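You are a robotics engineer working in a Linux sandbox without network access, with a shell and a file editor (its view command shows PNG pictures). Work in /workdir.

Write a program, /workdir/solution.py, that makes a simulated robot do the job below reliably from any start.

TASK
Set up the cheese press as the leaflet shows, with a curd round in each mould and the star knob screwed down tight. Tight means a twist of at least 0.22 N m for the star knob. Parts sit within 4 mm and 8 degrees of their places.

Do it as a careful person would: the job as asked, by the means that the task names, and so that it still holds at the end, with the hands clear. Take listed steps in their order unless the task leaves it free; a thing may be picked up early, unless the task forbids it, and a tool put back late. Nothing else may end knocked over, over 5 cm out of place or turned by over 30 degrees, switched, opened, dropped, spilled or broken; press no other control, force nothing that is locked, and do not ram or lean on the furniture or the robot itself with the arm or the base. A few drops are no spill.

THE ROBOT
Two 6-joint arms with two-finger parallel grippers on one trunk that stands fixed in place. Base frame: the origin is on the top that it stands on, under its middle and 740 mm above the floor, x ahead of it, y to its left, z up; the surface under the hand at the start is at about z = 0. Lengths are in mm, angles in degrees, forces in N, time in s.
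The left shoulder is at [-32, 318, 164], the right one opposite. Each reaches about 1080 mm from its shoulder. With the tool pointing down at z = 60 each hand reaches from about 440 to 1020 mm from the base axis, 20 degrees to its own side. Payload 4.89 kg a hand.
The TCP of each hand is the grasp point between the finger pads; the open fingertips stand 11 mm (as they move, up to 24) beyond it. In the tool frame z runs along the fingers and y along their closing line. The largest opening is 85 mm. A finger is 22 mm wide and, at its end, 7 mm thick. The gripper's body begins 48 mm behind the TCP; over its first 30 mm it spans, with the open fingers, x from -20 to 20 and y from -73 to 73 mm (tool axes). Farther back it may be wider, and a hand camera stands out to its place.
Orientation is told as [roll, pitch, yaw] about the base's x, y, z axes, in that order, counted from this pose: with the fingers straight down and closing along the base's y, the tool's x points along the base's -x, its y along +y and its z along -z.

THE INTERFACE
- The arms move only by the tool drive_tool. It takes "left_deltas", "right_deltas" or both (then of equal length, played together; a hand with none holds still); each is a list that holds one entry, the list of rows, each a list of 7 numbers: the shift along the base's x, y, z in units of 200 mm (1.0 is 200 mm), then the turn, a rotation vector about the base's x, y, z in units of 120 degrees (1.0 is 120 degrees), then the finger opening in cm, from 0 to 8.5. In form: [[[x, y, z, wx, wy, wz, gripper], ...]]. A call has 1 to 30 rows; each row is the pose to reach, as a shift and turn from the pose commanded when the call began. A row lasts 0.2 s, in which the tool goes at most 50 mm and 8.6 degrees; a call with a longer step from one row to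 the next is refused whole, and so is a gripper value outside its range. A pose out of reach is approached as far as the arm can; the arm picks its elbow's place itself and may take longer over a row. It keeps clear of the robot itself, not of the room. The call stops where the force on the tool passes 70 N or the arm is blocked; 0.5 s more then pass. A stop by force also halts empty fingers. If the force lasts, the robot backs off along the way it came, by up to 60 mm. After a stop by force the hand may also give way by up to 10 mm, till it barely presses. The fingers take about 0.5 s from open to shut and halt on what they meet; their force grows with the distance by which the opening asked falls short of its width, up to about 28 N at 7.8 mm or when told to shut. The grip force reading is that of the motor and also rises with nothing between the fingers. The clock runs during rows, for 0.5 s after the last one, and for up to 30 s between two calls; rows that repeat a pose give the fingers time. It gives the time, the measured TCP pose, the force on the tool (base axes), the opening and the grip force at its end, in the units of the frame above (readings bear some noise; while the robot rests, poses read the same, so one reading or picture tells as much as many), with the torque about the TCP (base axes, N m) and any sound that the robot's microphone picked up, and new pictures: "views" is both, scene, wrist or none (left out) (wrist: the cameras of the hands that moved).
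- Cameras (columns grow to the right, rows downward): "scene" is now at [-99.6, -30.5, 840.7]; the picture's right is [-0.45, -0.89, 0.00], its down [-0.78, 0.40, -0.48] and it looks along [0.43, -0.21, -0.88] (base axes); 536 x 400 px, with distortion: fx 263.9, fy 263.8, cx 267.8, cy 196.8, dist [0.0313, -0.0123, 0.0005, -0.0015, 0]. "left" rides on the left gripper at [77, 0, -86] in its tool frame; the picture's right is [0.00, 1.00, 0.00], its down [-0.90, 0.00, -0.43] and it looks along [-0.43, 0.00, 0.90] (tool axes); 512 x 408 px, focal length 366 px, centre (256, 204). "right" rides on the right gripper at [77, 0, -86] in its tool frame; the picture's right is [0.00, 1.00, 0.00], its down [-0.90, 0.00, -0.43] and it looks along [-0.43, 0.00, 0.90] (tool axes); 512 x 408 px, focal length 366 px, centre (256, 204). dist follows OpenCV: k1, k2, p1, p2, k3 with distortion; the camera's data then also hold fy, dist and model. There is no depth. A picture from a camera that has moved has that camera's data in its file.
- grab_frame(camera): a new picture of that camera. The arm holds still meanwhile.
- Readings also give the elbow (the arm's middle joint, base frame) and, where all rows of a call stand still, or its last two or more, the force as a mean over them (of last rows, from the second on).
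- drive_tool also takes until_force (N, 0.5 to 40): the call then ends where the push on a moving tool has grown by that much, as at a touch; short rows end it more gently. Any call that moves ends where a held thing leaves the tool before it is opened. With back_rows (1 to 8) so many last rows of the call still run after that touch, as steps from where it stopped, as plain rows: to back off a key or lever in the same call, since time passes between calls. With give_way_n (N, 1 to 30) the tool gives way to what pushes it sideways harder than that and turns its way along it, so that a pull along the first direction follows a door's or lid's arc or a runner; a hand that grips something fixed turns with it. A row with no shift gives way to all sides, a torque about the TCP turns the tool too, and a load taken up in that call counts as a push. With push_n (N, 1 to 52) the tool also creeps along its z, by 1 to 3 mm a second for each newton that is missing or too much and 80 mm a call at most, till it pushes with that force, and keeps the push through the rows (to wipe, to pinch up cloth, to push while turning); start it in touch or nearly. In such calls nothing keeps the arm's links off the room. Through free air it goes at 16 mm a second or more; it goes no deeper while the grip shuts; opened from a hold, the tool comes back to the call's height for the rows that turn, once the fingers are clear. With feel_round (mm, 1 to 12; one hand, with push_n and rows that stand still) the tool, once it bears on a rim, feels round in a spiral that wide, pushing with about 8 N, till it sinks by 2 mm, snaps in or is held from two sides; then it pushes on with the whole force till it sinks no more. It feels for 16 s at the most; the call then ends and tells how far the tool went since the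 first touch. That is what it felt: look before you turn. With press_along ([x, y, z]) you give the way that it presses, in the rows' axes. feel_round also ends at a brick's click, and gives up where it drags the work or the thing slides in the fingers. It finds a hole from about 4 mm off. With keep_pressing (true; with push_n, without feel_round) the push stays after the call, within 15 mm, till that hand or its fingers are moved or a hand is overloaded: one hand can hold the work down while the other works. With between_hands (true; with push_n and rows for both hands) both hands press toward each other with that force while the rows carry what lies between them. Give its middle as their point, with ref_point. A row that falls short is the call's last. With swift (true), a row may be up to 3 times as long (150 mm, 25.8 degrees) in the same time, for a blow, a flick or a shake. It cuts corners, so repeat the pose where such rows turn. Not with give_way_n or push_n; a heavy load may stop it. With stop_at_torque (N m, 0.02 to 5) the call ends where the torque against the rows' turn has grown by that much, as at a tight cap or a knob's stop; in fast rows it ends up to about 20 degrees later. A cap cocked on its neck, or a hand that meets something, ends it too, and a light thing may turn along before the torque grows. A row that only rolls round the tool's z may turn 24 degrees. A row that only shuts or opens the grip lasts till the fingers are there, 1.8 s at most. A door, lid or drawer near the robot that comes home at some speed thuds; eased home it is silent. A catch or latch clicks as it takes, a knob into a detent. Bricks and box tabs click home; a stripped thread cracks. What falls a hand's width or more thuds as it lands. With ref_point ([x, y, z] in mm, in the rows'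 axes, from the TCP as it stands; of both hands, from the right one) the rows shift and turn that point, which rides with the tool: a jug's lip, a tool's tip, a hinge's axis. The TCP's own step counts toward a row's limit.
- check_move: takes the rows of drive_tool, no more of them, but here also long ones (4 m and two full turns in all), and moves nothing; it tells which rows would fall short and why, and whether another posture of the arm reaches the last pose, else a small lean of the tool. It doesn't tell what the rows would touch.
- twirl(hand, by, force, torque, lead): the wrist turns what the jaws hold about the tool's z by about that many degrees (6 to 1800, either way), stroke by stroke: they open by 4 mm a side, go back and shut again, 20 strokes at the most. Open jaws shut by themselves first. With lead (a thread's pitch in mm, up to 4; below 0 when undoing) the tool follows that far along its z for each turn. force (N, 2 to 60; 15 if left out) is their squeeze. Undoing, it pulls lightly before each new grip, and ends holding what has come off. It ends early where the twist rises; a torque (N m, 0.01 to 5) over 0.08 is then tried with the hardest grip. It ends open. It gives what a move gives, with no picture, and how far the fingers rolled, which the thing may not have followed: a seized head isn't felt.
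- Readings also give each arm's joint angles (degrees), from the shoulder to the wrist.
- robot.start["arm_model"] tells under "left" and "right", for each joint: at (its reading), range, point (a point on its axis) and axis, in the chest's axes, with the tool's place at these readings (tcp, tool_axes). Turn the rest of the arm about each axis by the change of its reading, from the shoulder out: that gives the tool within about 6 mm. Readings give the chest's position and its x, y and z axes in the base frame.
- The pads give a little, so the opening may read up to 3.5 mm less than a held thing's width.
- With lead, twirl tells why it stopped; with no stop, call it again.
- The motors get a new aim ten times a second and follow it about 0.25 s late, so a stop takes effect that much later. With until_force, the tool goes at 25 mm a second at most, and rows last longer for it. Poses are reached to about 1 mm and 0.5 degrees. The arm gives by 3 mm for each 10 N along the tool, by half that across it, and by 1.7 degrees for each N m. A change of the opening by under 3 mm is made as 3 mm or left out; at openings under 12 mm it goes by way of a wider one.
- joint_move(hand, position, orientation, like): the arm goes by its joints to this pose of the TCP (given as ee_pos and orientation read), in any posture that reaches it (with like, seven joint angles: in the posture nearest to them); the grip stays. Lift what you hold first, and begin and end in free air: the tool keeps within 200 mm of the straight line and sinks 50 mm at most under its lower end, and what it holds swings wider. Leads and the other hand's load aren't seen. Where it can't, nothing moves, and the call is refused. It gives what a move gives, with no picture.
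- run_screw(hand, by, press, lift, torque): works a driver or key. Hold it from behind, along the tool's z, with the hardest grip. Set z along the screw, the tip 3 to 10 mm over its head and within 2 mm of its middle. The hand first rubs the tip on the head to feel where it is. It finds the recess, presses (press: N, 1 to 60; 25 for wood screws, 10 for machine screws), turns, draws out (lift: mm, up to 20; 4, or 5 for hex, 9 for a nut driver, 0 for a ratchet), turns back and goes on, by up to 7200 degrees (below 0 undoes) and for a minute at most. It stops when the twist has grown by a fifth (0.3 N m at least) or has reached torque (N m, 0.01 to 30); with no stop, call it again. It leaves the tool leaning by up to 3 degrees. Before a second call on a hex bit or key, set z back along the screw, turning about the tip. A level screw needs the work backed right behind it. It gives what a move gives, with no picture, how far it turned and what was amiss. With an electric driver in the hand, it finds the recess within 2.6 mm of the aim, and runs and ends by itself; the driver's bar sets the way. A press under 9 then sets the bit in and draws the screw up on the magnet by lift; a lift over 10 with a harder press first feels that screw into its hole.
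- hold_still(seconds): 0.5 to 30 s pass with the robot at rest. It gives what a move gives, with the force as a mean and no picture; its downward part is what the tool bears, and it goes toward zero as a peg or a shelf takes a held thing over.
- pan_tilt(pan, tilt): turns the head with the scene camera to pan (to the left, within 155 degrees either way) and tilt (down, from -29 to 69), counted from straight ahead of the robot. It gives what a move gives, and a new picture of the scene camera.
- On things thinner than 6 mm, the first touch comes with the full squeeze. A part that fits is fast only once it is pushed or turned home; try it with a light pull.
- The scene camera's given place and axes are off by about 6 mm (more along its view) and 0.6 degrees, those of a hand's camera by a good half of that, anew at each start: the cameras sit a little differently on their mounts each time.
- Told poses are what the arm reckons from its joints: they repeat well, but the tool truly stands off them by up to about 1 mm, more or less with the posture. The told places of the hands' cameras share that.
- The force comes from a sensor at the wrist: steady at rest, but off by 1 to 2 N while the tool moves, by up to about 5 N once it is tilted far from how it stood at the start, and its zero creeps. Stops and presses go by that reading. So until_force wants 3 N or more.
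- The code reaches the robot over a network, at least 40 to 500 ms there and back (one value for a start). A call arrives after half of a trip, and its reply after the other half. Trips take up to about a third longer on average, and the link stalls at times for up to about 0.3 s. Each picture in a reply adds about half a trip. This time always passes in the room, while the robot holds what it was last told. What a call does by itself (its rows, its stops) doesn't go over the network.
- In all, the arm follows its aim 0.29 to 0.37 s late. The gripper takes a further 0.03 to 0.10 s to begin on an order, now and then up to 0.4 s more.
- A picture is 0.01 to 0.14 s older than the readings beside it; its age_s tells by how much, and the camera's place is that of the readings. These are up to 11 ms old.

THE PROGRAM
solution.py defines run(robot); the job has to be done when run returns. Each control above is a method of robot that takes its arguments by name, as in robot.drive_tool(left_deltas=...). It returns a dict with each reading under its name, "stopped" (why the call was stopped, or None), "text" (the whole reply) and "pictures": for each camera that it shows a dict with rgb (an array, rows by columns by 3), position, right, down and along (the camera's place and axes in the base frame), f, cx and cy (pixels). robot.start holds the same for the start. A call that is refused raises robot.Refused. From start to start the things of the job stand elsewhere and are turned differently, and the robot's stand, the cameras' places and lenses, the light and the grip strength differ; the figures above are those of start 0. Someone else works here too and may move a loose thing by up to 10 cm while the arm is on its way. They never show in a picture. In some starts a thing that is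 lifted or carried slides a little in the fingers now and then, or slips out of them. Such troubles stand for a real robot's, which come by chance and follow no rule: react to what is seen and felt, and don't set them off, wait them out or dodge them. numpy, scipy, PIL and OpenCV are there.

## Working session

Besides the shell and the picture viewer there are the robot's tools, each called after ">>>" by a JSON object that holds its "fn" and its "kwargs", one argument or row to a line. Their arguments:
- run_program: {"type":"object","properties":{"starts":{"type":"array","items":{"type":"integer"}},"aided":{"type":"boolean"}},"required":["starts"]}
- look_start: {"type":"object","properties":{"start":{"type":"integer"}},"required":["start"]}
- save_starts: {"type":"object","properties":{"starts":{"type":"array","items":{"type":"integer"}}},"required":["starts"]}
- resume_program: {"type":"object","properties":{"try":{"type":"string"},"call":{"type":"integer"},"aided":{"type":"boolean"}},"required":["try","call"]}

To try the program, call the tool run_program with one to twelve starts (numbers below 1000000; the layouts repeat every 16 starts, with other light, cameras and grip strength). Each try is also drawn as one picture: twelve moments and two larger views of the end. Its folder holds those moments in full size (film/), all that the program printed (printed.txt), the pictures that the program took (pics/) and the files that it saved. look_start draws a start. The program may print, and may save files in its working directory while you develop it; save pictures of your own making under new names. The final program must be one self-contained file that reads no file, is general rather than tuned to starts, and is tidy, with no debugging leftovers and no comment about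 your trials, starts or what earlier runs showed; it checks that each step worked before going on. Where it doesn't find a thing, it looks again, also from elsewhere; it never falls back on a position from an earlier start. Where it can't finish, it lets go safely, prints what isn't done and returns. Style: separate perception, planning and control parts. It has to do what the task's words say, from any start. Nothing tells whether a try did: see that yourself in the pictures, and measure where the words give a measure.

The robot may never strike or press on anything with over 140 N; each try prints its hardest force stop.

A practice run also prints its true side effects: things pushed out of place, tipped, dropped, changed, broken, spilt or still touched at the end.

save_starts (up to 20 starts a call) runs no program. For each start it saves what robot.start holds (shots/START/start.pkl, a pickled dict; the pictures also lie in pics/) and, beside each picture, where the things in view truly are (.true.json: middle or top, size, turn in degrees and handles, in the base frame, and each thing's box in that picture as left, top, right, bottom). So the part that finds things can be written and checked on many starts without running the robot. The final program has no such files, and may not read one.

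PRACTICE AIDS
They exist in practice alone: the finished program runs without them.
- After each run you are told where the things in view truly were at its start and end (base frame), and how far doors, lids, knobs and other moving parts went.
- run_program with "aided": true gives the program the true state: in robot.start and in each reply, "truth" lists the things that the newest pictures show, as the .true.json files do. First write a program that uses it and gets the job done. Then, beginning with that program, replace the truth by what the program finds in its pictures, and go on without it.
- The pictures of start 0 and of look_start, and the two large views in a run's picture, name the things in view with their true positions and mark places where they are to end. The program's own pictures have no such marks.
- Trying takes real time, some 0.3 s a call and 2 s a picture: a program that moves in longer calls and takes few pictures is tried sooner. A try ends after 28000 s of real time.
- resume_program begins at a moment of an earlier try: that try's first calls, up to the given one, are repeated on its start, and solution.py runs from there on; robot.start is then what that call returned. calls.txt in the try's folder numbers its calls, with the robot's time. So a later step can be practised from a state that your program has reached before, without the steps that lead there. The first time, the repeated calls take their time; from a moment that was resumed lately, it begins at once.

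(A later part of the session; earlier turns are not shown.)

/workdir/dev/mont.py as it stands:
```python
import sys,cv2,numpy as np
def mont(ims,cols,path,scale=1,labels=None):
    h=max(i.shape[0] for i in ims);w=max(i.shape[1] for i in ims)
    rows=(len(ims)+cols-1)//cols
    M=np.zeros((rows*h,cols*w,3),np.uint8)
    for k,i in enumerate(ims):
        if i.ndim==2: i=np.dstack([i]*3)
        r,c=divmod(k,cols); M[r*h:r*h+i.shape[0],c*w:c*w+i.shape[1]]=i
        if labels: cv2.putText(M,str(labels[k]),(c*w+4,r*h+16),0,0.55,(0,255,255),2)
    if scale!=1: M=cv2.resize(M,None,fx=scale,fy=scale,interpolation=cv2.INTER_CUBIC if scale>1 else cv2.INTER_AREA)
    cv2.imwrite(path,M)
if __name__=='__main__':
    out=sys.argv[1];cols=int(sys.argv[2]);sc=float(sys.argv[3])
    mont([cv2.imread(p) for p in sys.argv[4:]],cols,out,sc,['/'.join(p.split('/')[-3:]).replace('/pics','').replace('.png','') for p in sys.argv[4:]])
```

>>> {"fn": "run_program", "kwargs": {
  "starts": [1,2,3,4,6,7,9,10,12,13,14,15],
  "aided": true
}}

```text
start 1: the program crashed; ended at 6 s after 4 calls; force stops 0; side effects: none; picture: runs/010_start1/film.png
truly, at the start (base frame, mm): drip pan middle [32.0, -204.0, 12.0], turned -123.0 degrees; cheese mould middle [386.0, -204.0, 28.0], turned 121.0 degrees; wooden follower middle [357.0, -455.0, 26.0], turned -46.0 degrees; cheese mould middle [230.0, -20.0, 28.0], turned 175.0 degrees; curd round middle [296.0, -609.0, 26.0], turned -36.0 degrees; wooden follower middle [695.0, -275.0, 26.0], turned 32.0 degrees; press bar middle [358.0, -68.0, 8.0], turned -142.0 degrees; press spring middle [429.0, -102.0, 15.0], turned -50.0 degrees; thrust washer middle [522.0, -216.0, 5.0], turned 44.0 degrees; star knob middle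 [541.0, -562.0, 11.0], turned -142.0 degrees; leaflet middle [558.0, 143.0, 133.0], turned -33.0 degrees; cheese slate middle [313.0, -550.0, 3.0], turned -39.0 degrees
truly, at the end (base frame, mm): drip pan middle [32.0, -204.0, 12.0], turned -123.0 degrees; cheese mould middle [386.0, -204.0, 28.0], turned 121.0 degrees; curd round middle [394.0, -618.0, 26.0], turned 140.0 degrees; wooden follower middle [357.0, -455.0, 26.0], turned -46.0 degrees; cheese mould middle [230.0, -20.0, 28.0], turned 175.0 degrees; curd round middle [296.0, -609.0, 26.0], turned -36.0 degrees; wooden follower middle [695.0, -275.0, 26.0], turned 32.0 degrees; press bar middle [358.0, -68.0, 8.0], turned -142.0 degrees; press spring middle [429.0, -102.0, 15.0], turned -50.0 degrees; thrust washer middle [522.0, -216.0, 5.0], turned 44.0 degrees; leaflet middle [558.0, 143.0, 133.0], turned -33.0 degrees; cheese slate middle [313.0, -550.0, 3.0], turned -39.0 degrees
[(79, 458), (169, 363), (-101, 516), (-11, 1235)]
there is no free way for the right arm
there is no free way for the right arm
there is no free way for the right arm
Traceback (most recent call last):
  File "solution.py", line 823, in run
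    mover.make_room(h,mid[np.isfinite(mid).all(axis=1)],always=True)
    ~~~~~~~~~~~~~~~^^^^^^^^^^^^^^^^^^^^^^^^^^^^^^^^^^^^^^^^^^^^^^^^^
  File "solution.py", line 797, in make_room
    raise Trouble(f"the {other} arm cannot be folded away")
<run_path>.Trouble: the right arm cannot be folded away

start 2: the program ran to its end; ended at 89 s after 41 calls; force stops 0; side effects: none; picture: runs/010_start2/film.png
truly, at the start (base frame, mm): drip pan middle [-3.0, -179.0, 12.0], turned 52.0 degrees; cheese mould middle [348.0, -186.0, 28.0], turned 25.0 degrees; curd round middle [558.0, -535.0, 23.0], turned 84.0 degrees; wooden follower middle [478.0, -243.0, 26.0], turned -68.0 degrees; cheese mould middle [384.0, -47.0, 28.0], turned 151.0 degrees; curd round middle [222.0, -542.0, 23.0], turned 122.0 degrees; wooden follower middle [658.0, -325.0, 26.0], turned -148.0 degrees; press bar middle [178.0, -69.0, 8.0], turned -167.0 degrees; press spring middle [432.0, -396.0, 15.0], turned -169.0 degrees; thrust washer middle [440.0, -540.0, 11.0], turned -142.0 degrees; star knob middle [381.0, -449.0, 17.0], turned 2.0 degrees; leaflet middle [592.0, 103.0, 133.0], turned -32.0 degrees; cheese slate middle [411.0, -490.0, 3.0], turned -45.0 degrees; press base middle [271.0, -294.0, 91.0], turned -45.0 degrees
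truly, at the end (base frame, mm): drip pan middle [-3.0, -179.0, 12.0], turned 52.0 degrees; cheese mould middle [348.0, -186.0, 28.0], turned 25.0 degrees; curd round middle [558.0, -535.0, 23.0], turned 84.0 degrees; wooden follower middle [478.0, -243.0, 26.0], turned -68.0 degrees; cheese mould middle [384.0, -47.0, 28.0], turned 151.0 degrees; wooden follower middle [658.0, -325.0, 26.0], turned -148.0 degrees; press bar middle [178.0, -69.0, 8.0], turned -167.0 degrees; press spring middle [432.0, -396.0, 15.0], turned -169.0 degrees; star knob middle [381.0, -449.0, 17.0], turned 2.0 degrees; mortar middle [1070.0, -337.0, 45.0], turned 25.0 degrees; drying board middle [547.0, -400.0, 14.0], turned -45.0 degrees
[(45, 687), (135, 362), (-135, 384), (-45, 1156)]
parked [ 96.3 -21.9  61.9  40.   90.2 -72.4] 8.1
left 9 views; unseen 154 of 546 plan 0.3
  18.1 [ 300.1 -200.   335.3] 21
  20.4 [ 299.8 -399.7  334.3] 25
  23.4 [ 599.8 -300.4  335.5] 29
  32.4 [ 5.994e+02 -4.000e-01  3.353e+02] 39
  34.2 [600.4  99.8 334.7] 42
  37.2 [299.7 200.2 335.7] 45
  40.1 [300.1 299.7 334.8] 50
  45.6 [-2.000e+02  3.000e-01  3.352e+02] 56
  54.6 [-199.7  100.8  335.1] 66
parked [128.4 -22.   62.1  40.2  90.1 -54.8] 2.7
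right 6 views; unseen 20 of 546 plan 0.4
  61.4 [-100.3 -200.1  335.1] 73
  68.4 [ 400.6 -100.3  334.3] 80
  71.4 [ 699.9 -199.5  335.6] 83
  75.3 [ 499.7 -700.2  335. ] 87
  78.4 [ 599.9 -699.7  334.7] 91
  88.8 [ 799.8 -400.1  335.6] 100

start 3: the program crashed; ended at 44 s after 20 calls; force stops 0; side effects: none; picture: runs/010_start3/film.png
truly, at the start (base frame, mm): drip pan middle [71.0, -96.0, 12.0], turned 53.0 degrees; cheese mould middle [347.0, -108.0, 28.0], turned -162.0 degrees; curd round middle [316.0, -572.0, 23.0], turned -156.0 degrees; wooden follower middle [534.0, -185.0, 26.0], turned -33.0 degrees; cheese mould middle [251.0, -17.0, 28.0], turned 33.0 degrees; curd round middle [604.0, -240.0, 23.0], turned 176.0 degrees; wooden follower middle [392.0, -523.0, 26.0], turned 79.0 degrees; press spring middle [400.0, -428.0, 9.0], turned 137.0 degrees; thrust washer middle [518.0, -328.0, 13.0], turned -144.0 degrees; star knob middle [644.0, -449.0, 11.0], turned 92.0 degrees; leaflet middle [567.0, 105.0, 133.0], turned -27.0 degrees; cheese slate middle [444.0, -392.0, 3.0], turned -42.0 degrees; drying board middle [510.0, -289.0, 14.0], turned -48.0 degrees; press base middle [272.0, -223.0, 91.0], turned -45.0 degrees
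truly, at the end (base frame, mm): drip pan middle [71.0, -96.0, 12.0], turned 53.0 degrees; cheese mould middle [347.0, -108.0, 28.0], turned -162.0 degrees; wooden follower middle [534.0, -185.0, 26.0], turned -33.0 degrees; cheese mould middle [251.0, -17.0, 28.0], turned 33.0 degrees; curd round middle [604.0, -240.0, 23.0], turned 176.0 degrees; press bar middle [170.0, -342.0, 8.0], turned -58.0 degrees; press spring middle [400.0, -428.0, 9.0], turned 137.0 degrees; thrust washer middle [518.0, -328.0, 13.0], turned -144.0 degrees; press base middle [272.0, -223.0, 91.0], turned -45.0 degrees
[(45, 728), (135, 382), (-135, 361), (-45, 1103)]
parked [ 96.3 -22.   62.   40.1  90.2 -33.3] 5.3
left 10 views; unseen 101 of 549 plan 0.2
  16.7 [600.2 100.2 335.5] 21
  20.2 [ 6.00e+02 -2.00e-01  3.35e+02] 25
  23.7 [400.3 199.8 334.6] 29
  29.0 [ 398.9 -299.5  334.6] 35
  31.6 [ 300.5 -400.3  335.1] 39
  35.7 [ 700.9 -199.6  335.1] 44
  43.6 [ 100.  -200.5  335. ] 52
Traceback (most recent call last):
  File "solution.py", line 828, in run
    mover.travel(h,q);arms.look(h);logged(arms,'survey',0)
    ~~~~~~~~~~~~^^^^^
  File "solution.py", line 780, in travel
    route = self.space(hand).route(self.arms.joints(hand), goal, self.arms.opening[hand], self.load[hand])
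  File "solution.py", line 604, in route
    raise Trouble(f"there is no free way for the {self.hand} arm")
<run_path>.Trouble: there is no free way for the left arm

start 4: the program ran to its end; ended at 81 s after 37 calls; force stops 0; side effects: none; picture: runs/010_start4/film.png
truly, at the start (base frame, mm): drip pan middle [2.0, -222.0, 12.0], turned -95.0 degrees; cheese mould middle [197.0, -98.0, 28.0], turned -13.0 degrees; curd round middle [415.0, -482.0, 23.0], turned 100.0 degrees; cheese mould middle [225.0, 15.0, 28.0], turned 166.0 degrees; curd round middle [273.0, -589.0, 29.0], turned 14.0 degrees; wooden follower middle [606.0, -307.0, 26.0], turned 175.0 degrees; press bar middle [378.0, -244.0, 8.0], turned -39.0 degrees; press spring middle [424.0, -160.0, 15.0], turned -94.0 degrees; thrust washer middle [458.0, -399.0, 5.0], turned 71.0 degrees; star knob middle [513.0, -333.0, 19.0], turned 140.0 degrees; leaflet middle [609.0, 33.0, 133.0], turned -60.0 degrees; cheese slate middle [277.0, -535.0, 3.0], turned -54.0 degrees; press base middle [272.0, -294.0, 91.0], turned -45.0 degrees; drying board middle [568.0, -399.0, 14.0], turned -45.0 degrees
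truly, at the end (base frame, mm): drip pan middle [2.0, -222.0, 12.0], turned -95.0 degrees; cheese mould middle [197.0, -98.0, 28.0], turned -13.0 degrees; wooden follower middle [510.0, -588.0, 26.0], turned 52.0 degrees; cheese mould middle [225.0, 15.0, 28.0], turned 166.0 degrees; wooden follower middle [606.0, -307.0, 26.0], turned 175.0 degrees; press bar middle [378.0, -244.0, 8.0], turned -39.0 degrees; press spring middle [424.0, -160.0, 15.0], turned -94.0 degrees; thrust washer middle [458.0, -399.0, 5.0], turned 71.0 degrees; star knob middle [513.0, -333.0, 19.0], turned 140.0 degrees; drying board middle [568.0, -399.0, 14.0], turned -45.0 degrees
[(45, 679), (135, 339), (-135, 396), (-45, 1167)]
parked [ 96.  -21.8  61.8  39.8  90.1 -74.5] 7.8
left 10 views; unseen 148 of 546 plan 0.3
  19.0 [5.004e+02 5.000e-01 3.344e+02] 20
  22.2 [599.8   0.  335.3] 24
  26.5 [ 100.5 -199.8  335. ] 29
  31.4 [ 300.4 -400.5  334.7] 33
  33.6 [ 399.6 -299.6  334.9] 36
  36.9 [ 700.1 -199.8  335. ] 39
  44.4 [300.2 200.3 334.8] 47
  47.6 [299.9 299.7 335. ] 50
  51.1 [-1.000e-01  1.001e+02  3.353e+02] 54
  56.8 [-200.   100.2  334.9] 59
parked [128.3 -22.   62.1  40.2  90.3 -54.6] 2.1
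right 4 views; unseen 22 of 546 plan 0.4
  65.0 [-200.1 -200.5  334.8] 66
  73.9 [ 799.5 -399.6  335. ] 75
  77.6 [ 500.2 -699.5  335.3] 79
  80.9 [ 600.2 -700.4  334.6] 82

start 6: the program ran to its end; ended at 93 s after 37 calls; force stops 0; side effects: none; picture: runs/010_start6/film.png
truly, at the start (base frame, mm): drip pan middle [13.0, -299.0, 12.0], turned 38.0 degrees; cheese mould middle [322.0, -46.0, 28.0], turned -60.0 degrees; curd round middle [440.0, -448.0, 26.0], turned 11.0 degrees; cheese mould middle [85.0, -79.0, 28.0], turned 178.0 degrees; curd round middle [451.0, -642.0, 23.0], turned 105.0 degrees; wooden follower middle [603.0, -582.0, 26.0], turned -12.0 degrees; press bar middle [378.0, -166.0, 8.0], turned -179.0 degrees; press spring middle [682.0, -437.0, 15.0], turned 81.0 degrees; thrust washer middle [576.0, -320.0, 5.0], turned -162.0 degrees; star knob middle [436.0, -291.0, 11.0], turned 27.0 degrees; leaflet middle [643.0, -59.0, 133.0], turned -59.0 degrees; press base middle [272.0, -294.0, 91.0], turned -45.0 degrees
truly, at the end (base frame, mm): drip pan middle [13.0, -299.0, 12.0], turned 38.0 degrees; cheese mould middle [322.0, -46.0, 28.0], turned -60.0 degrees; curd round middle [440.0, -448.0, 26.0], turned 11.0 degrees; cheese mould middle [85.0, -79.0, 28.0], turned 178.0 degrees; wooden follower middle [603.0, -582.0, 26.0], turned -12.0 degrees; press bar middle [378.0, -166.0, 8.0], turned -179.0 degrees; press spring middle [682.0, -437.0, 15.0], turned 81.0 degrees; thrust washer middle [576.0, -320.0, 5.0], turned -162.0 degrees; star knob middle [436.0, -291.0, 11.0], turned 27.0 degrees; mortar middle [1071.0, -337.0, 45.0], turned 25.0 degrees; drying board middle [547.0, -400.0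, 14.0], turned -45.0 degrees
[(44, 676), (134, 356), (-136, 391), (-46, 1181)]
parked [ 95.6 -22.   62.   39.9  89.8 -73. ] 8.3
left 9 views; unseen 152 of 548 plan 0.2
  20.2 [ 299.7 -200.2  334.9] 22
  23.1 [ 300.3 -399.8  334.5] 25
  26.7 [ 599.9 -300.3  336. ] 29
  36.5 [600.3   0.  335.5] 37
  39.1 [500.2 100.2 335.1] 40
  42.7 [299.6 200.3 335. ] 44
  46.2 [300.3 299.5 334.7] 48
  52.3 [-199.7   -0.5  335.3] 54
  61.9 [-199.7  100.   334.8] 62
parked [128.2 -22.1  62.2  40.2  90.1 -55. ] 2.7
right 4 views; unseen 30 of 548 plan 0.4
  69.6 [ -99.8 -201.   335.7] 69
  78.0 [ 499.9 -699.8  334.7] 77
  81.5 [ 599.7 -700.2  335.2] 81
  92.7 [ 799.9 -399.8  335.4] 91

start 7: the program crashed; ended at 40 s after 22 calls; force stops 0; side effects: none; picture: runs/010_start7/film.png
truly, at the start (base frame, mm): drip pan middle [0.0, -229.0, 12.0], turned -89.0 degrees; cheese mould middle [228.0, 116.0, 28.0], turned -71.0 degrees; wooden follower middle [480.0, -168.0, 26.0], turned 90.0 degrees; cheese mould middle [180.0, -7.0, 28.0], turned -169.0 degrees; curd round middle [603.0, -480.0, 23.0], turned 175.0 degrees; wooden follower middle [493.0, -384.0, 26.0], turned -46.0 degrees; press bar middle [317.0, -124.0, 8.0], turned -45.0 degrees; press spring middle [667.0, -261.0, 15.0], turned -22.0 degrees; thrust washer middle [415.0, -94.0, 5.0], turned -81.0 degrees; star knob middle [340.0, -594.0, 11.0], turned 49.0 degrees; leaflet middle [614.0, 39.0, 133.0], turned -47.0 degrees; cheese slate middle [411.0, -420.0, 3.0], turned -45.0 degrees; press base middle [271.0, -224.0, 91.0], turned -45.0 degrees; drying board middle [547.0, -330.0, 14.0], turned -45.0 degrees
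truly, at the end (base frame, mm): drip pan middle [0.0, -229.0, 12.0], turned -89.0 degrees; cheese mould middle [228.0, 116.0, 28.0], turned -71.0 degrees; curd round middle [195.0, -338.0, 23.0], turned -39.0 degrees; wooden follower middle [480.0, -168.0, 26.0], turned 90.0 degrees; cheese mould middle [180.0, -7.0, 28.0], turned -169.0 degrees; curd round middle [603.0, -480.0, 23.0], turned 175.0 degrees; wooden follower middle [493.0, -384.0, 26.0], turned -46.0 degrees; press bar middle [317.0, -124.0, 8.0], turned -45.0 degrees; press spring middle [667.0, -261.0, 15.0], turned -22.0 degrees; thrust washer middle [415.0, -94.0, 5.0], turned -81.0 degrees; star knob middle [340.0, -594.0, 11.0], turned 49.0 degrees; cheese slate middle [411.0, -420.0, 3.0], turned -45.0 degrees; press base middle [271.0, -224.0, 91.0], turned -45.0 degrees; drying board middle [547.0, -330.0, 14.0], turned -45.0 degrees
[(45, 721), (135, 396), (-135, 361), (-45, 1117)]
parked [ 95.8 -22.2  62.1  40.2  90.  -43.6] 4.9
left 10 views; unseen 111 of 545 plan 0.3
  15.2 [300.  100.  335.4] 18
  18.2 [400.1 200.5 334.4] 22
  20.7 [299.9 399.3 335.7] 25
  28.6 [ 199.6 -100.5  335.6] 33
  32.1 [600.4   0.  334.5] 37
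  34.0 [7.002e+02 5.000e-01 3.350e+02] 40
  37.0 [ 599.7 -300.6  334.7] 44
  40.1 [ 299.9 -399.5  335.6] 48
Traceback (most recent call last):
  File "solution.py", line 828, in run
    mover.travel(h,q);arms.look(h);logged(arms,'survey',0)
    ~~~~~~~~~~~~^^^^^
  File "solution.py", line 780, in travel
    route = self.space(hand).route(self.arms.joints(hand), goal, self.arms.opening[hand], self.load[hand])
  File "solution.py", line 604, in route
    raise Trouble(f"there is no free way for the {self.hand} arm")
<run_path>.Trouble: there is no free way for the left arm

start 9: the program crashed; ended at 48 s after 23 calls; force stops 0; side effects: none; picture: runs/010_start9/film.png
truly, at the start (base frame, mm): drip pan middle [50.0, -157.0, 12.0], turned 49.0 degrees; cheese mould middle [213.0, -22.0, 28.0], turned 42.0 degrees; curd round middle [453.0, -460.0, 23.0], turned -140.0 degrees; wooden follower middle [461.0, -217.0, 26.0], turned -70.0 degrees; cheese mould middle [238.0, 131.0, 28.0], turned -41.0 degrees; wooden follower middle [422.0, -111.0, 26.0], turned 70.0 degrees; press bar middle [352.0, 54.0, 8.0], turned 62.0 degrees; press spring middle [379.0, -550.0, 15.0], turned -110.0 degrees; thrust washer middle [389.0, -53.0, 5.0], turned 56.0 degrees; star knob middle [571.0, -326.0, 19.0], turned 9.0 degrees; leaflet middle [637.0, 80.0, 133.0], turned -45.0 degrees; press base middle [271.0, -224.0, 91.0], turned -45.0 degrees
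truly, at the end (base frame, mm): drip pan middle [50.0, -157.0, 12.0], turned 49.0 degrees; cheese mould middle [213.0, -22.0, 28.0], turned 42.0 degrees; curd round middle [453.0, -460.0, 23.0], turned -140.0 degrees; wooden follower middle [461.0, -217.0, 26.0], turned -70.0 degrees; cheese mould middle [238.0, 131.0, 28.0], turned -41.0 degrees; wooden follower middle [422.0, -111.0, 26.0], turned 70.0 degrees; press bar middle [352.0, 54.0, 8.0], turned 62.0 degrees; press spring middle [379.0, -550.0, 15.0], turned -110.0 degrees; thrust washer middle [389.0, -53.0, 5.0], turned 56.0 degrees; star knob middle [571.0, -326.0, 19.0], turned 9.0 degrees; drying board middle [596.0, -305.0, 14.0], turned -37.0 degrees
[(45, 721), (135, 389), (-135, 346), (-45, 1103)]
parked [ 95.7 -21.9  61.8  39.7  89.8 -74.2] 7.4
left 10 views; unseen 104 of 535 plan 0.3
  18.9 [299.8 100.3 335.1] 20
  22.3 [400.6 199.7 335. ] 24
  25.3 [300.  400.2 335.4] 27
  34.8 [599.8  99.6 334.6] 35
  37.0 [6.003e+02 3.000e-01 3.353e+02] 38
  40.8 [199.7 -99.4 334.9] 42
  44.2 [ 299.7 -400.4  334.5] 46
  47.5 [ 600.8 -300.2  334.9] 49
Traceback (most recent call last):
  File "solution.py", line 828, in run
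    mover.travel(h,q);arms.look(h);logged(arms,'survey',0)
    ~~~~~~~~~~~~^^^^^
  File "solution.py", line 780, in travel
    route = self.space(hand).route(self.arms.joints(hand), goal, self.arms.opening[hand], self.load[hand])
  File "solution.py", line 604, in route
    raise Trouble(f"there is no free way for the {self.hand} arm")
<run_path>.Trouble: there is no free way for the left arm

start 10: the program ran to its end; ended at 78 s after 37 calls; force stops 0; side effects: none; picture: runs/010_start10/film.png
truly, at the start (base frame, mm): drip pan middle [25.0, 169.0, 12.0], turned -179.0 degrees; cheese mould middle [451.0, -135.0, 28.0], turned -152.0 degrees; wooden follower middle [279.0, -220.0, 26.0], turned -90.0 degrees; cheese mould middle [327.0, 200.0, 28.0], turned -83.0 degrees; curd round middle [547.0, -311.0, 23.0], turned -106.0 degrees; wooden follower middle [-4.0, -181.0, 26.0], turned 55.0 degrees; press bar middle [355.0, -44.0, 8.0], turned -91.0 degrees; thrust washer middle [426.0, -337.0, 5.0], turned 5.0 degrees; leaflet middle [754.0, -12.0, 133.0], turned -85.0 degrees; drying board middle [354.0, -320.0, 14.0], turned -90.0 degrees; press base middle [234.0, -50.0, 91.0], turned -90.0 degrees; cheese slate middle [194.0, -288.0, 3.0], turned -90.0 degrees
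truly, at the end (base frame, mm): drip pan middle [25.0, 169.0, 12.0], turned -179.0 degrees; cheese mould middle [451.0, -135.0, 28.0], turned -152.0 degrees; cheese mould middle [327.0, 200.0, 28.0], turned -83.0 degrees; curd round middle [547.0, -311.0, 23.0], turned -106.0 degrees; press bar middle [355.0, -44.0, 8.0], turned -91.0 degrees; thrust washer middle [426.0, -337.0, 5.0], turned 5.0 degrees; star knob middle [251.0, -420.0, 11.0], turned -83.0 degrees
[(0, 900), (90, 690), (180, 150), (-90, 780)]
parked [ 96.3 -22.1  62.2  40.3  90.1 -42.5] 4.6
left 11 views; unseen 112 of 547 plan 0.3
  14.1 [500.   99.7 334.8] 16
  16.9 [599.8 300.6 335.2] 20
  21.5 [ 7.001e+02 -1.000e-01  3.349e+02] 24
  24.7 [ 400.1 -300.4  335.5] 28
  26.9 [ 199.6 -399.9  335.3] 31
  30.1 [ 600.4 -299.6  334.3] 34
  34.6 [ 1.003e+02 -2.000e-01  3.350e+02] 39
  37.4 [200.1  99.5 335.3] 42
  41.0 [399.8 500.5 334.9] 46
  42.5 [300.  499.9 335. ] 48
  51.2 [700.3 400.1 334.9] 56
there is no free way for the left arm
parked [ 80.2 -22.2  62.2  40.2  90.  120.2] 10.8
right 4 views; unseen 29 of 547 plan 0.5
  64.1 [ -99.5 -200.1  335.1] 70
  71.1 [ 699.5 -600.   334.7] 78
  73.9 [ 700.4 -499.4  335.7] 80
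  77.9 [ 200.1 -600.9  334.2] 85

start 12: the program crashed; ended at 42 s after 23 calls; force stops 0; side effects: none; picture: runs/010_start12/film.png
truly, at the start (base frame, mm): drip pan middle [16.0, -240.0, 12.0], turned 128.0 degrees; cheese mould middle [88.0, 149.0, 28.0], turned -132.0 degrees; curd round middle [368.0, -372.0, 29.0], turned -48.0 degrees; wooden follower middle [423.0, -312.0, 26.0], turned -45.0 degrees; cheese mould middle [198.0, -9.0, 28.0], turned -93.0 degrees; curd round middle [481.0, -445.0, 29.0], turned 91.0 degrees; wooden follower middle [573.0, -121.0, 26.0], turned 172.0 degrees; press bar middle [438.0, -124.0, 8.0], turned -67.0 degrees; press spring middle [372.0, -161.0, 15.0], turned 59.0 degrees; star knob middle [538.0, -545.0, 11.0], turned 74.0 degrees; leaflet middle [682.0, 102.0, 133.0], turned -45.0 degrees; press base middle [271.0, -224.0, 91.0], turned -45.0 degrees; drying board middle [547.0, -330.0, 14.0], turned -45.0 degrees
truly, at the end (base frame, mm): drip pan middle [16.0, -240.0, 12.0], turned 128.0 degrees; cheese mould middle [88.0, 149.0, 28.0], turned -132.0 degrees; curd round middle [368.0, -372.0, 29.0], turned -48.0 degrees; wooden follower middle [423.0, -312.0, 26.0], turned -45.0 degrees; cheese mould middle [198.0, -9.0, 28.0], turned -93.0 degrees; curd round middle [481.0, -445.0, 29.0], turned 91.0 degrees; wooden follower middle [573.0, -121.0, 26.0], turned 172.0 degrees; press bar middle [438.0, -124.0, 8.0], turned -67.0 degrees; press spring middle [372.0, -161.0, 15.0], turned 59.0 degrees; star knob middle [538.0, -545.0, 11.0], turned 74.0 degrees; drying board middle [547.0, -330.0, 14.0], turned -45.0 degrees; cheese slate middle [411.0, -420.0, 3.0],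 turned -45.0 degrees
[(45, 714), (135, 382), (-135, 354), (-45, 1103)]
parked [ 95.9 -22.2  62.2  40.2  89.9 -73.1] 8.0
left 10 views; unseen 105 of 535 plan 0.3
  17.7 [300.6 100.6 335.3] 21
  20.5 [400.  199.8 335.1] 24
  22.9 [299.8 400.1 334.3] 27
  31.6 [600.  100.7 334.4] 36
  33.2 [600.    0.  335.4] 39
  36.4 [199.9 -99.7 334.6] 43
  39.3 [ 299.7 -400.   335.2] 47
  42.0 [ 600.6 -300.2  335.3] 50
Traceback (most recent call last):
  File "solution.py", line 828, in run
    mover.travel(h,q);arms.look(h);logged(arms,'survey',0)
    ~~~~~~~~~~~~^^^^^
  File "solution.py", line 780, in travel
    route = self.space(hand).route(self.arms.joints(hand), goal, self.arms.opening[hand], self.load[hand])
  File "solution.py", line 604, in route
    raise Trouble(f"there is no free way for the {self.hand} arm")
<run_path>.Trouble: there is no free way for the left arm

start 13: the program ran to its end; ended at 93 s after 36 calls; force stops 0; side effects: none; picture: runs/010_start13/film.png
truly, at the start (base frame, mm): drip pan middle [5.0, -223.0, 12.0], turned 60.0 degrees; cheese mould middle [322.0, -92.0, 28.0], turned 39.0 degrees; curd round middle [382.0, -501.0, 29.0], turned -137.0 degrees; wooden follower middle [452.0, -227.0, 26.0], turned -55.0 degrees; cheese mould middle [165.0, -21.0, 28.0], turned -100.0 degrees; curd round middle [417.0, -565.0, 27.0], turned -10.0 degrees; wooden follower middle [597.0, -266.0, 26.0], turned 31.0 degrees; press bar middle [415.0, -133.0, 8.0], turned -114.0 degrees; press spring middle [535.0, -548.0, 15.0], turned -156.0 degrees; star knob middle [460.0, -346.0, 19.0], turned 63.0 degrees; leaflet middle [666.0, -4.0, 133.0], turned -58.0 degrees; cheese slate middle [413.0, -488.0, 3.0], turned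 -46.0 degrees; drying board middle [540.0, -385.0, 14.0], turned -38.0 degrees; press base middle [271.0, -294.0, 91.0], turned -45.0 degrees
truly, at the end (base frame, mm): drip pan middle [5.0, -223.0, 12.0], turned 60.0 degrees; cheese mould middle [322.0, -92.0, 28.0], turned 39.0 degrees; wooden follower middle [452.0, -227.0, 26.0], turned -55.0 degrees; cheese mould middle [165.0, -21.0, 28.0], turned -100.0 degrees; curd round middle [417.0, -565.0, 27.0], turned -10.0 degrees; wooden follower middle [597.0, -266.0, 26.0], turned 31.0 degrees; press bar middle [415.0, -133.0, 8.0], turned -114.0 degrees; press spring middle [535.0, -548.0, 15.0], turned -156.0 degrees; star knob middle [460.0, -346.0, 19.0], turned 63.0 degrees; cheese slate middle [413.0, -488.0, 3.0], turned -46.0 degrees
[(45, 665), (135, 346), (-135, 396), (-45, 1160)]
parked [ 96.4 -22.1  62.2  40.3  90.3 -28.5] 5.0
left 9 views; unseen 148 of 546 plan 0.2
  16.6 [ 300.5 -199.8  334.8] 19
  19.8 [ 300.1 -400.3  335. ] 23
  23.4 [ 600.  -299.4  334.9] 27
  33.5 [5.993e+02 2.000e-01 3.350e+02] 37
  35.9 [600.3  99.6 335. ] 40
  39.6 [300.5 200.  335.1] 44
  43.3 [300.1 299.7 334.8] 48
  49.4 [-2.003e+02  3.000e-01  3.350e+02] 54
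  59.2 [-200.2  100.   335.8] 63
parked [128.2 -22.2  62.3  40.4  90.1 -54.6] 2.8
right 4 views; unseen 28 of 546 plan 0.5
  67.0 [ 100.1 -100.   335.2] 70
  78.4 [ 799.8 -400.2  335.5] 80
  88.4 [ 500.  -699.5  335.6] 89
  92.1 [ 600.1 -700.9  334.9] 93

start 14: the program ran to its end; ended at 86 s after 40 calls; force stops 0; side effects: none; picture: runs/010_start14/film.png
truly, at the start (base frame, mm): drip pan middle [206.0, 220.0, 12.0], turned -88.0 degrees; cheese mould middle [437.0, 268.0, 28.0], turned 53.0 degrees; wooden follower middle [449.0, -284.0, 26.0], turned -44.0 degrees; cheese mould middle [49.0, 187.0, 28.0], turned -79.0 degrees; wooden follower middle [422.0, -190.0, 26.0], turned 86.0 degrees; press bar middle [417.0, 26.0, 8.0], turned 34.0 degrees; press spring middle [276.0, -362.0, 9.0], turned 91.0 degrees; thrust washer middle [199.0, -315.0, 11.0], turned 29.0 degrees; star knob middle [28.0, -148.0, 11.0], turned -158.0 degrees; leaflet middle [723.0, -71.0, 133.0], turned -70.0 degrees; press base middle [234.0, -50.0, 91.0], turned -90.0 degrees; drying board middle [333.0, -311.0, 14.0], turned -90.0 degrees
truly, at the end (base frame, mm): drip pan middle [206.0, 220.0, 12.0], turned -88.0 degrees; cheese mould middle [437.0, 268.0, 28.0], turned 53.0 degrees; curd round middle [286.0, -501.0, 23.0], turned -150.0 degrees; wooden follower middle [449.0, -284.0, 26.0], turned -44.0 degrees; cheese mould middle [49.0, 187.0, 28.0], turned -79.0 degrees; curd round middle [202.0, -437.0, 26.0], turned 34.0 degrees; wooden follower middle [422.0, -190.0, 26.0], turned 86.0 degrees; press bar middle [417.0, 26.0, 8.0], turned 34.0 degrees; star knob middle [28.0, -148.0, 11.0], turned -158.0 degrees; cheese slate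 middle [212.0, -336.0, 3.0], turned -96.0 degrees
[(90, 710), (180, 150), (-90, 790), (0, 920)]
parked [ 95.9 -22.   61.9  40.   89.9 -74.9] 8.8
left 11 views; unseen 120 of 565 plan 0.3
  17.7 [ 5.003e+02 -1.000e-01  3.356e+02] 22
  20.7 [ 499.8 -200.4  334.8] 26
  23.5 [ 299.9 -399.9  334.7] 30
  26.6 [ 600.2 -299.3  334.9] 34
  34.0 [600.8 299.8 334.2] 42
  38.8 [699.4  99.1 334.7] 49
  43.6 [200.1 100.8 335.8] 54
  46.6 [100.   -0.7 335. ] 58
  53.9 [700.1 399.3 334.4] 66
  61.1 [300.1 399.9 334.8] 74
  64.2 [399.8 500.  335.5] 77
parked [ 95.7 -22.2  62.1  40.1  89.7 -78.3] 4.2
right 4 views; unseen 32 of 565 plan 0.4
  72.8 [-100.2 -199.9  335.1] 85
  79.0 [ 699.9 -200.3  334.8] 91
  82.3 [ 599.8 -600.   335.2] 95
  85.8 [ 200.5 -599.3  335.4] 99

start 15: the program ran to its end; ended at 97 s after 40 calls; force stops 0; side effects: none; picture: runs/010_start15/film.png
truly, at the start (base frame, mm): drip pan middle [-4.0, -222.0, 12.0], turned -119.0 degrees; cheese mould middle [329.0, 3.0, 28.0], turned -68.0 degrees; curd round middle [517.0, -164.0, 23.0], turned 54.0 degrees; wooden follower middle [458.0, -118.0, 26.0], turned 44.0 degrees; cheese mould middle [223.0, 59.0, 28.0], turned -157.0 degrees; curd round middle [553.0, -495.0, 23.0], turned 119.0 degrees; wooden follower middle [665.0, -182.0, 26.0], turned 145.0 degrees; press bar middle [333.0, -121.0, 8.0], turned 128.0 degrees; press spring middle [436.0, -246.0, 15.0], turned -178.0 degrees; star knob middle [662.0, -438.0, 11.0], turned -176.0 degrees; leaflet middle [520.0, 146.0, 133.0], turned -64.0 degrees; press base middle [271.0, -224.0, 91.0], turned -45.0 degrees; cheese slate middle [411.0, -420.0, 3.0], turned -45.0 degrees; drying board middle [547.0, -330.0,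 14.0], turned -45.0 degrees
truly, at the end (base frame, mm): drip pan middle [-4.0, -222.0, 12.0], turned -119.0 degrees; cheese mould middle [329.0, 3.0, 28.0], turned -68.0 degrees; curd round middle [517.0, -164.0, 23.0], turned 54.0 degrees; wooden follower middle [458.0, -118.0, 26.0], turned 44.0 degrees; cheese mould middle [223.0, 59.0, 28.0], turned -157.0 degrees; curd round middle [553.0, -495.0, 23.0], turned 119.0 degrees; wooden follower middle [665.0, -182.0, 26.0], turned 145.0 degrees; press bar middle [333.0, -121.0, 8.0], turned 128.0 degrees; press spring middle [436.0, -246.0, 15.0], turned -178.0 degrees; star knob middle [662.0, -438.0, 11.0], turned -176.0 degrees; cheese slate middle [411.0, -420.0, 3.0], turned -45.0 degrees; drying board middle [547.0, -330.0, 14.0], turned -45.0 degrees
[(45, 729), (135, 409), (-135, 341), (-45, 1114)]
parked [ 96.  -21.9  62.   39.9  90.  -45.8] 6.4
left 13 views; unseen 88 of 551 plan 0.3
  16.8 [500.4 100.3 335.6] 21
  18.9 [400.2 200.1 334.2] 24
  22.1 [ 99.5  -0.5 335. ] 28
  25.1 [ 300.5 -199.6  335.5] 32
  28.6 [599.4 100.1 334.9] 36
  32.0 [ 600.1 -300.4  335.2] 41
  35.1 [ 299.7 -399.6  334.2] 45
  44.0 [ 7.000e+02 -2.000e-01  3.346e+02] 54
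  49.1 [300.1 499.9 334.7] 60
  52.1 [299.8 399.9 335.4] 64
  56.8 [-200.3  200.2  334.2] 69
  61.6 [-1.993e+02 -2.000e-01  3.352e+02] 74
  72.0 [-100.2  199.2  335.5] 84
parked [ 112.5  -22.    62.2   40.1   90.2 -119.5] 2.3
right 2 views; unseen 18 of 551 plan 0.4
  86.0 [ 800.  -399.6  335.3] 98
  96.4 [ 599.5 -600.   335. ] 108
```

```bash
cd /workdir; ls -la --time-style=full-iso runs/010*/log.pkl | awk '{print $7,$9}'
```

```text
23:30:17.972571856 runs/010_start1/log.pkl
23:31:55.844635104 runs/010_start10/log.pkl
23:30:57.712637714 runs/010_start12/log.pkl
23:31:37.701594359 runs/010_start13/log.pkl
23:31:20.424636694 runs/010_start14/log.pkl
23:31:29.244636298 runs/010_start15/log.pkl
23:31:22.328636609 runs/010_start2/log.pkl
23:30:36.587483949 runs/010_start3/log.pkl
23:31:52.972635233 runs/010_start4/log.pkl
23:32:04.768634703 runs/010_start6/log.pkl
23:30:57.928637705 runs/010_start7/log.pkl
23:31:25.732636456 runs/010_start9/log.pkl
```

```bash
cd /workdir
python3 dev/mont.py view/a.png 3 1 runs/010_start1/pics/*scene.png runs/010_start2/pics/*scene.png; python3 dev/mont.py view/b.png 4 0.8 $(ls runs/010_start2/pics/*{left,right}.png | grep -v /000_)
```

```text
(no output)
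```

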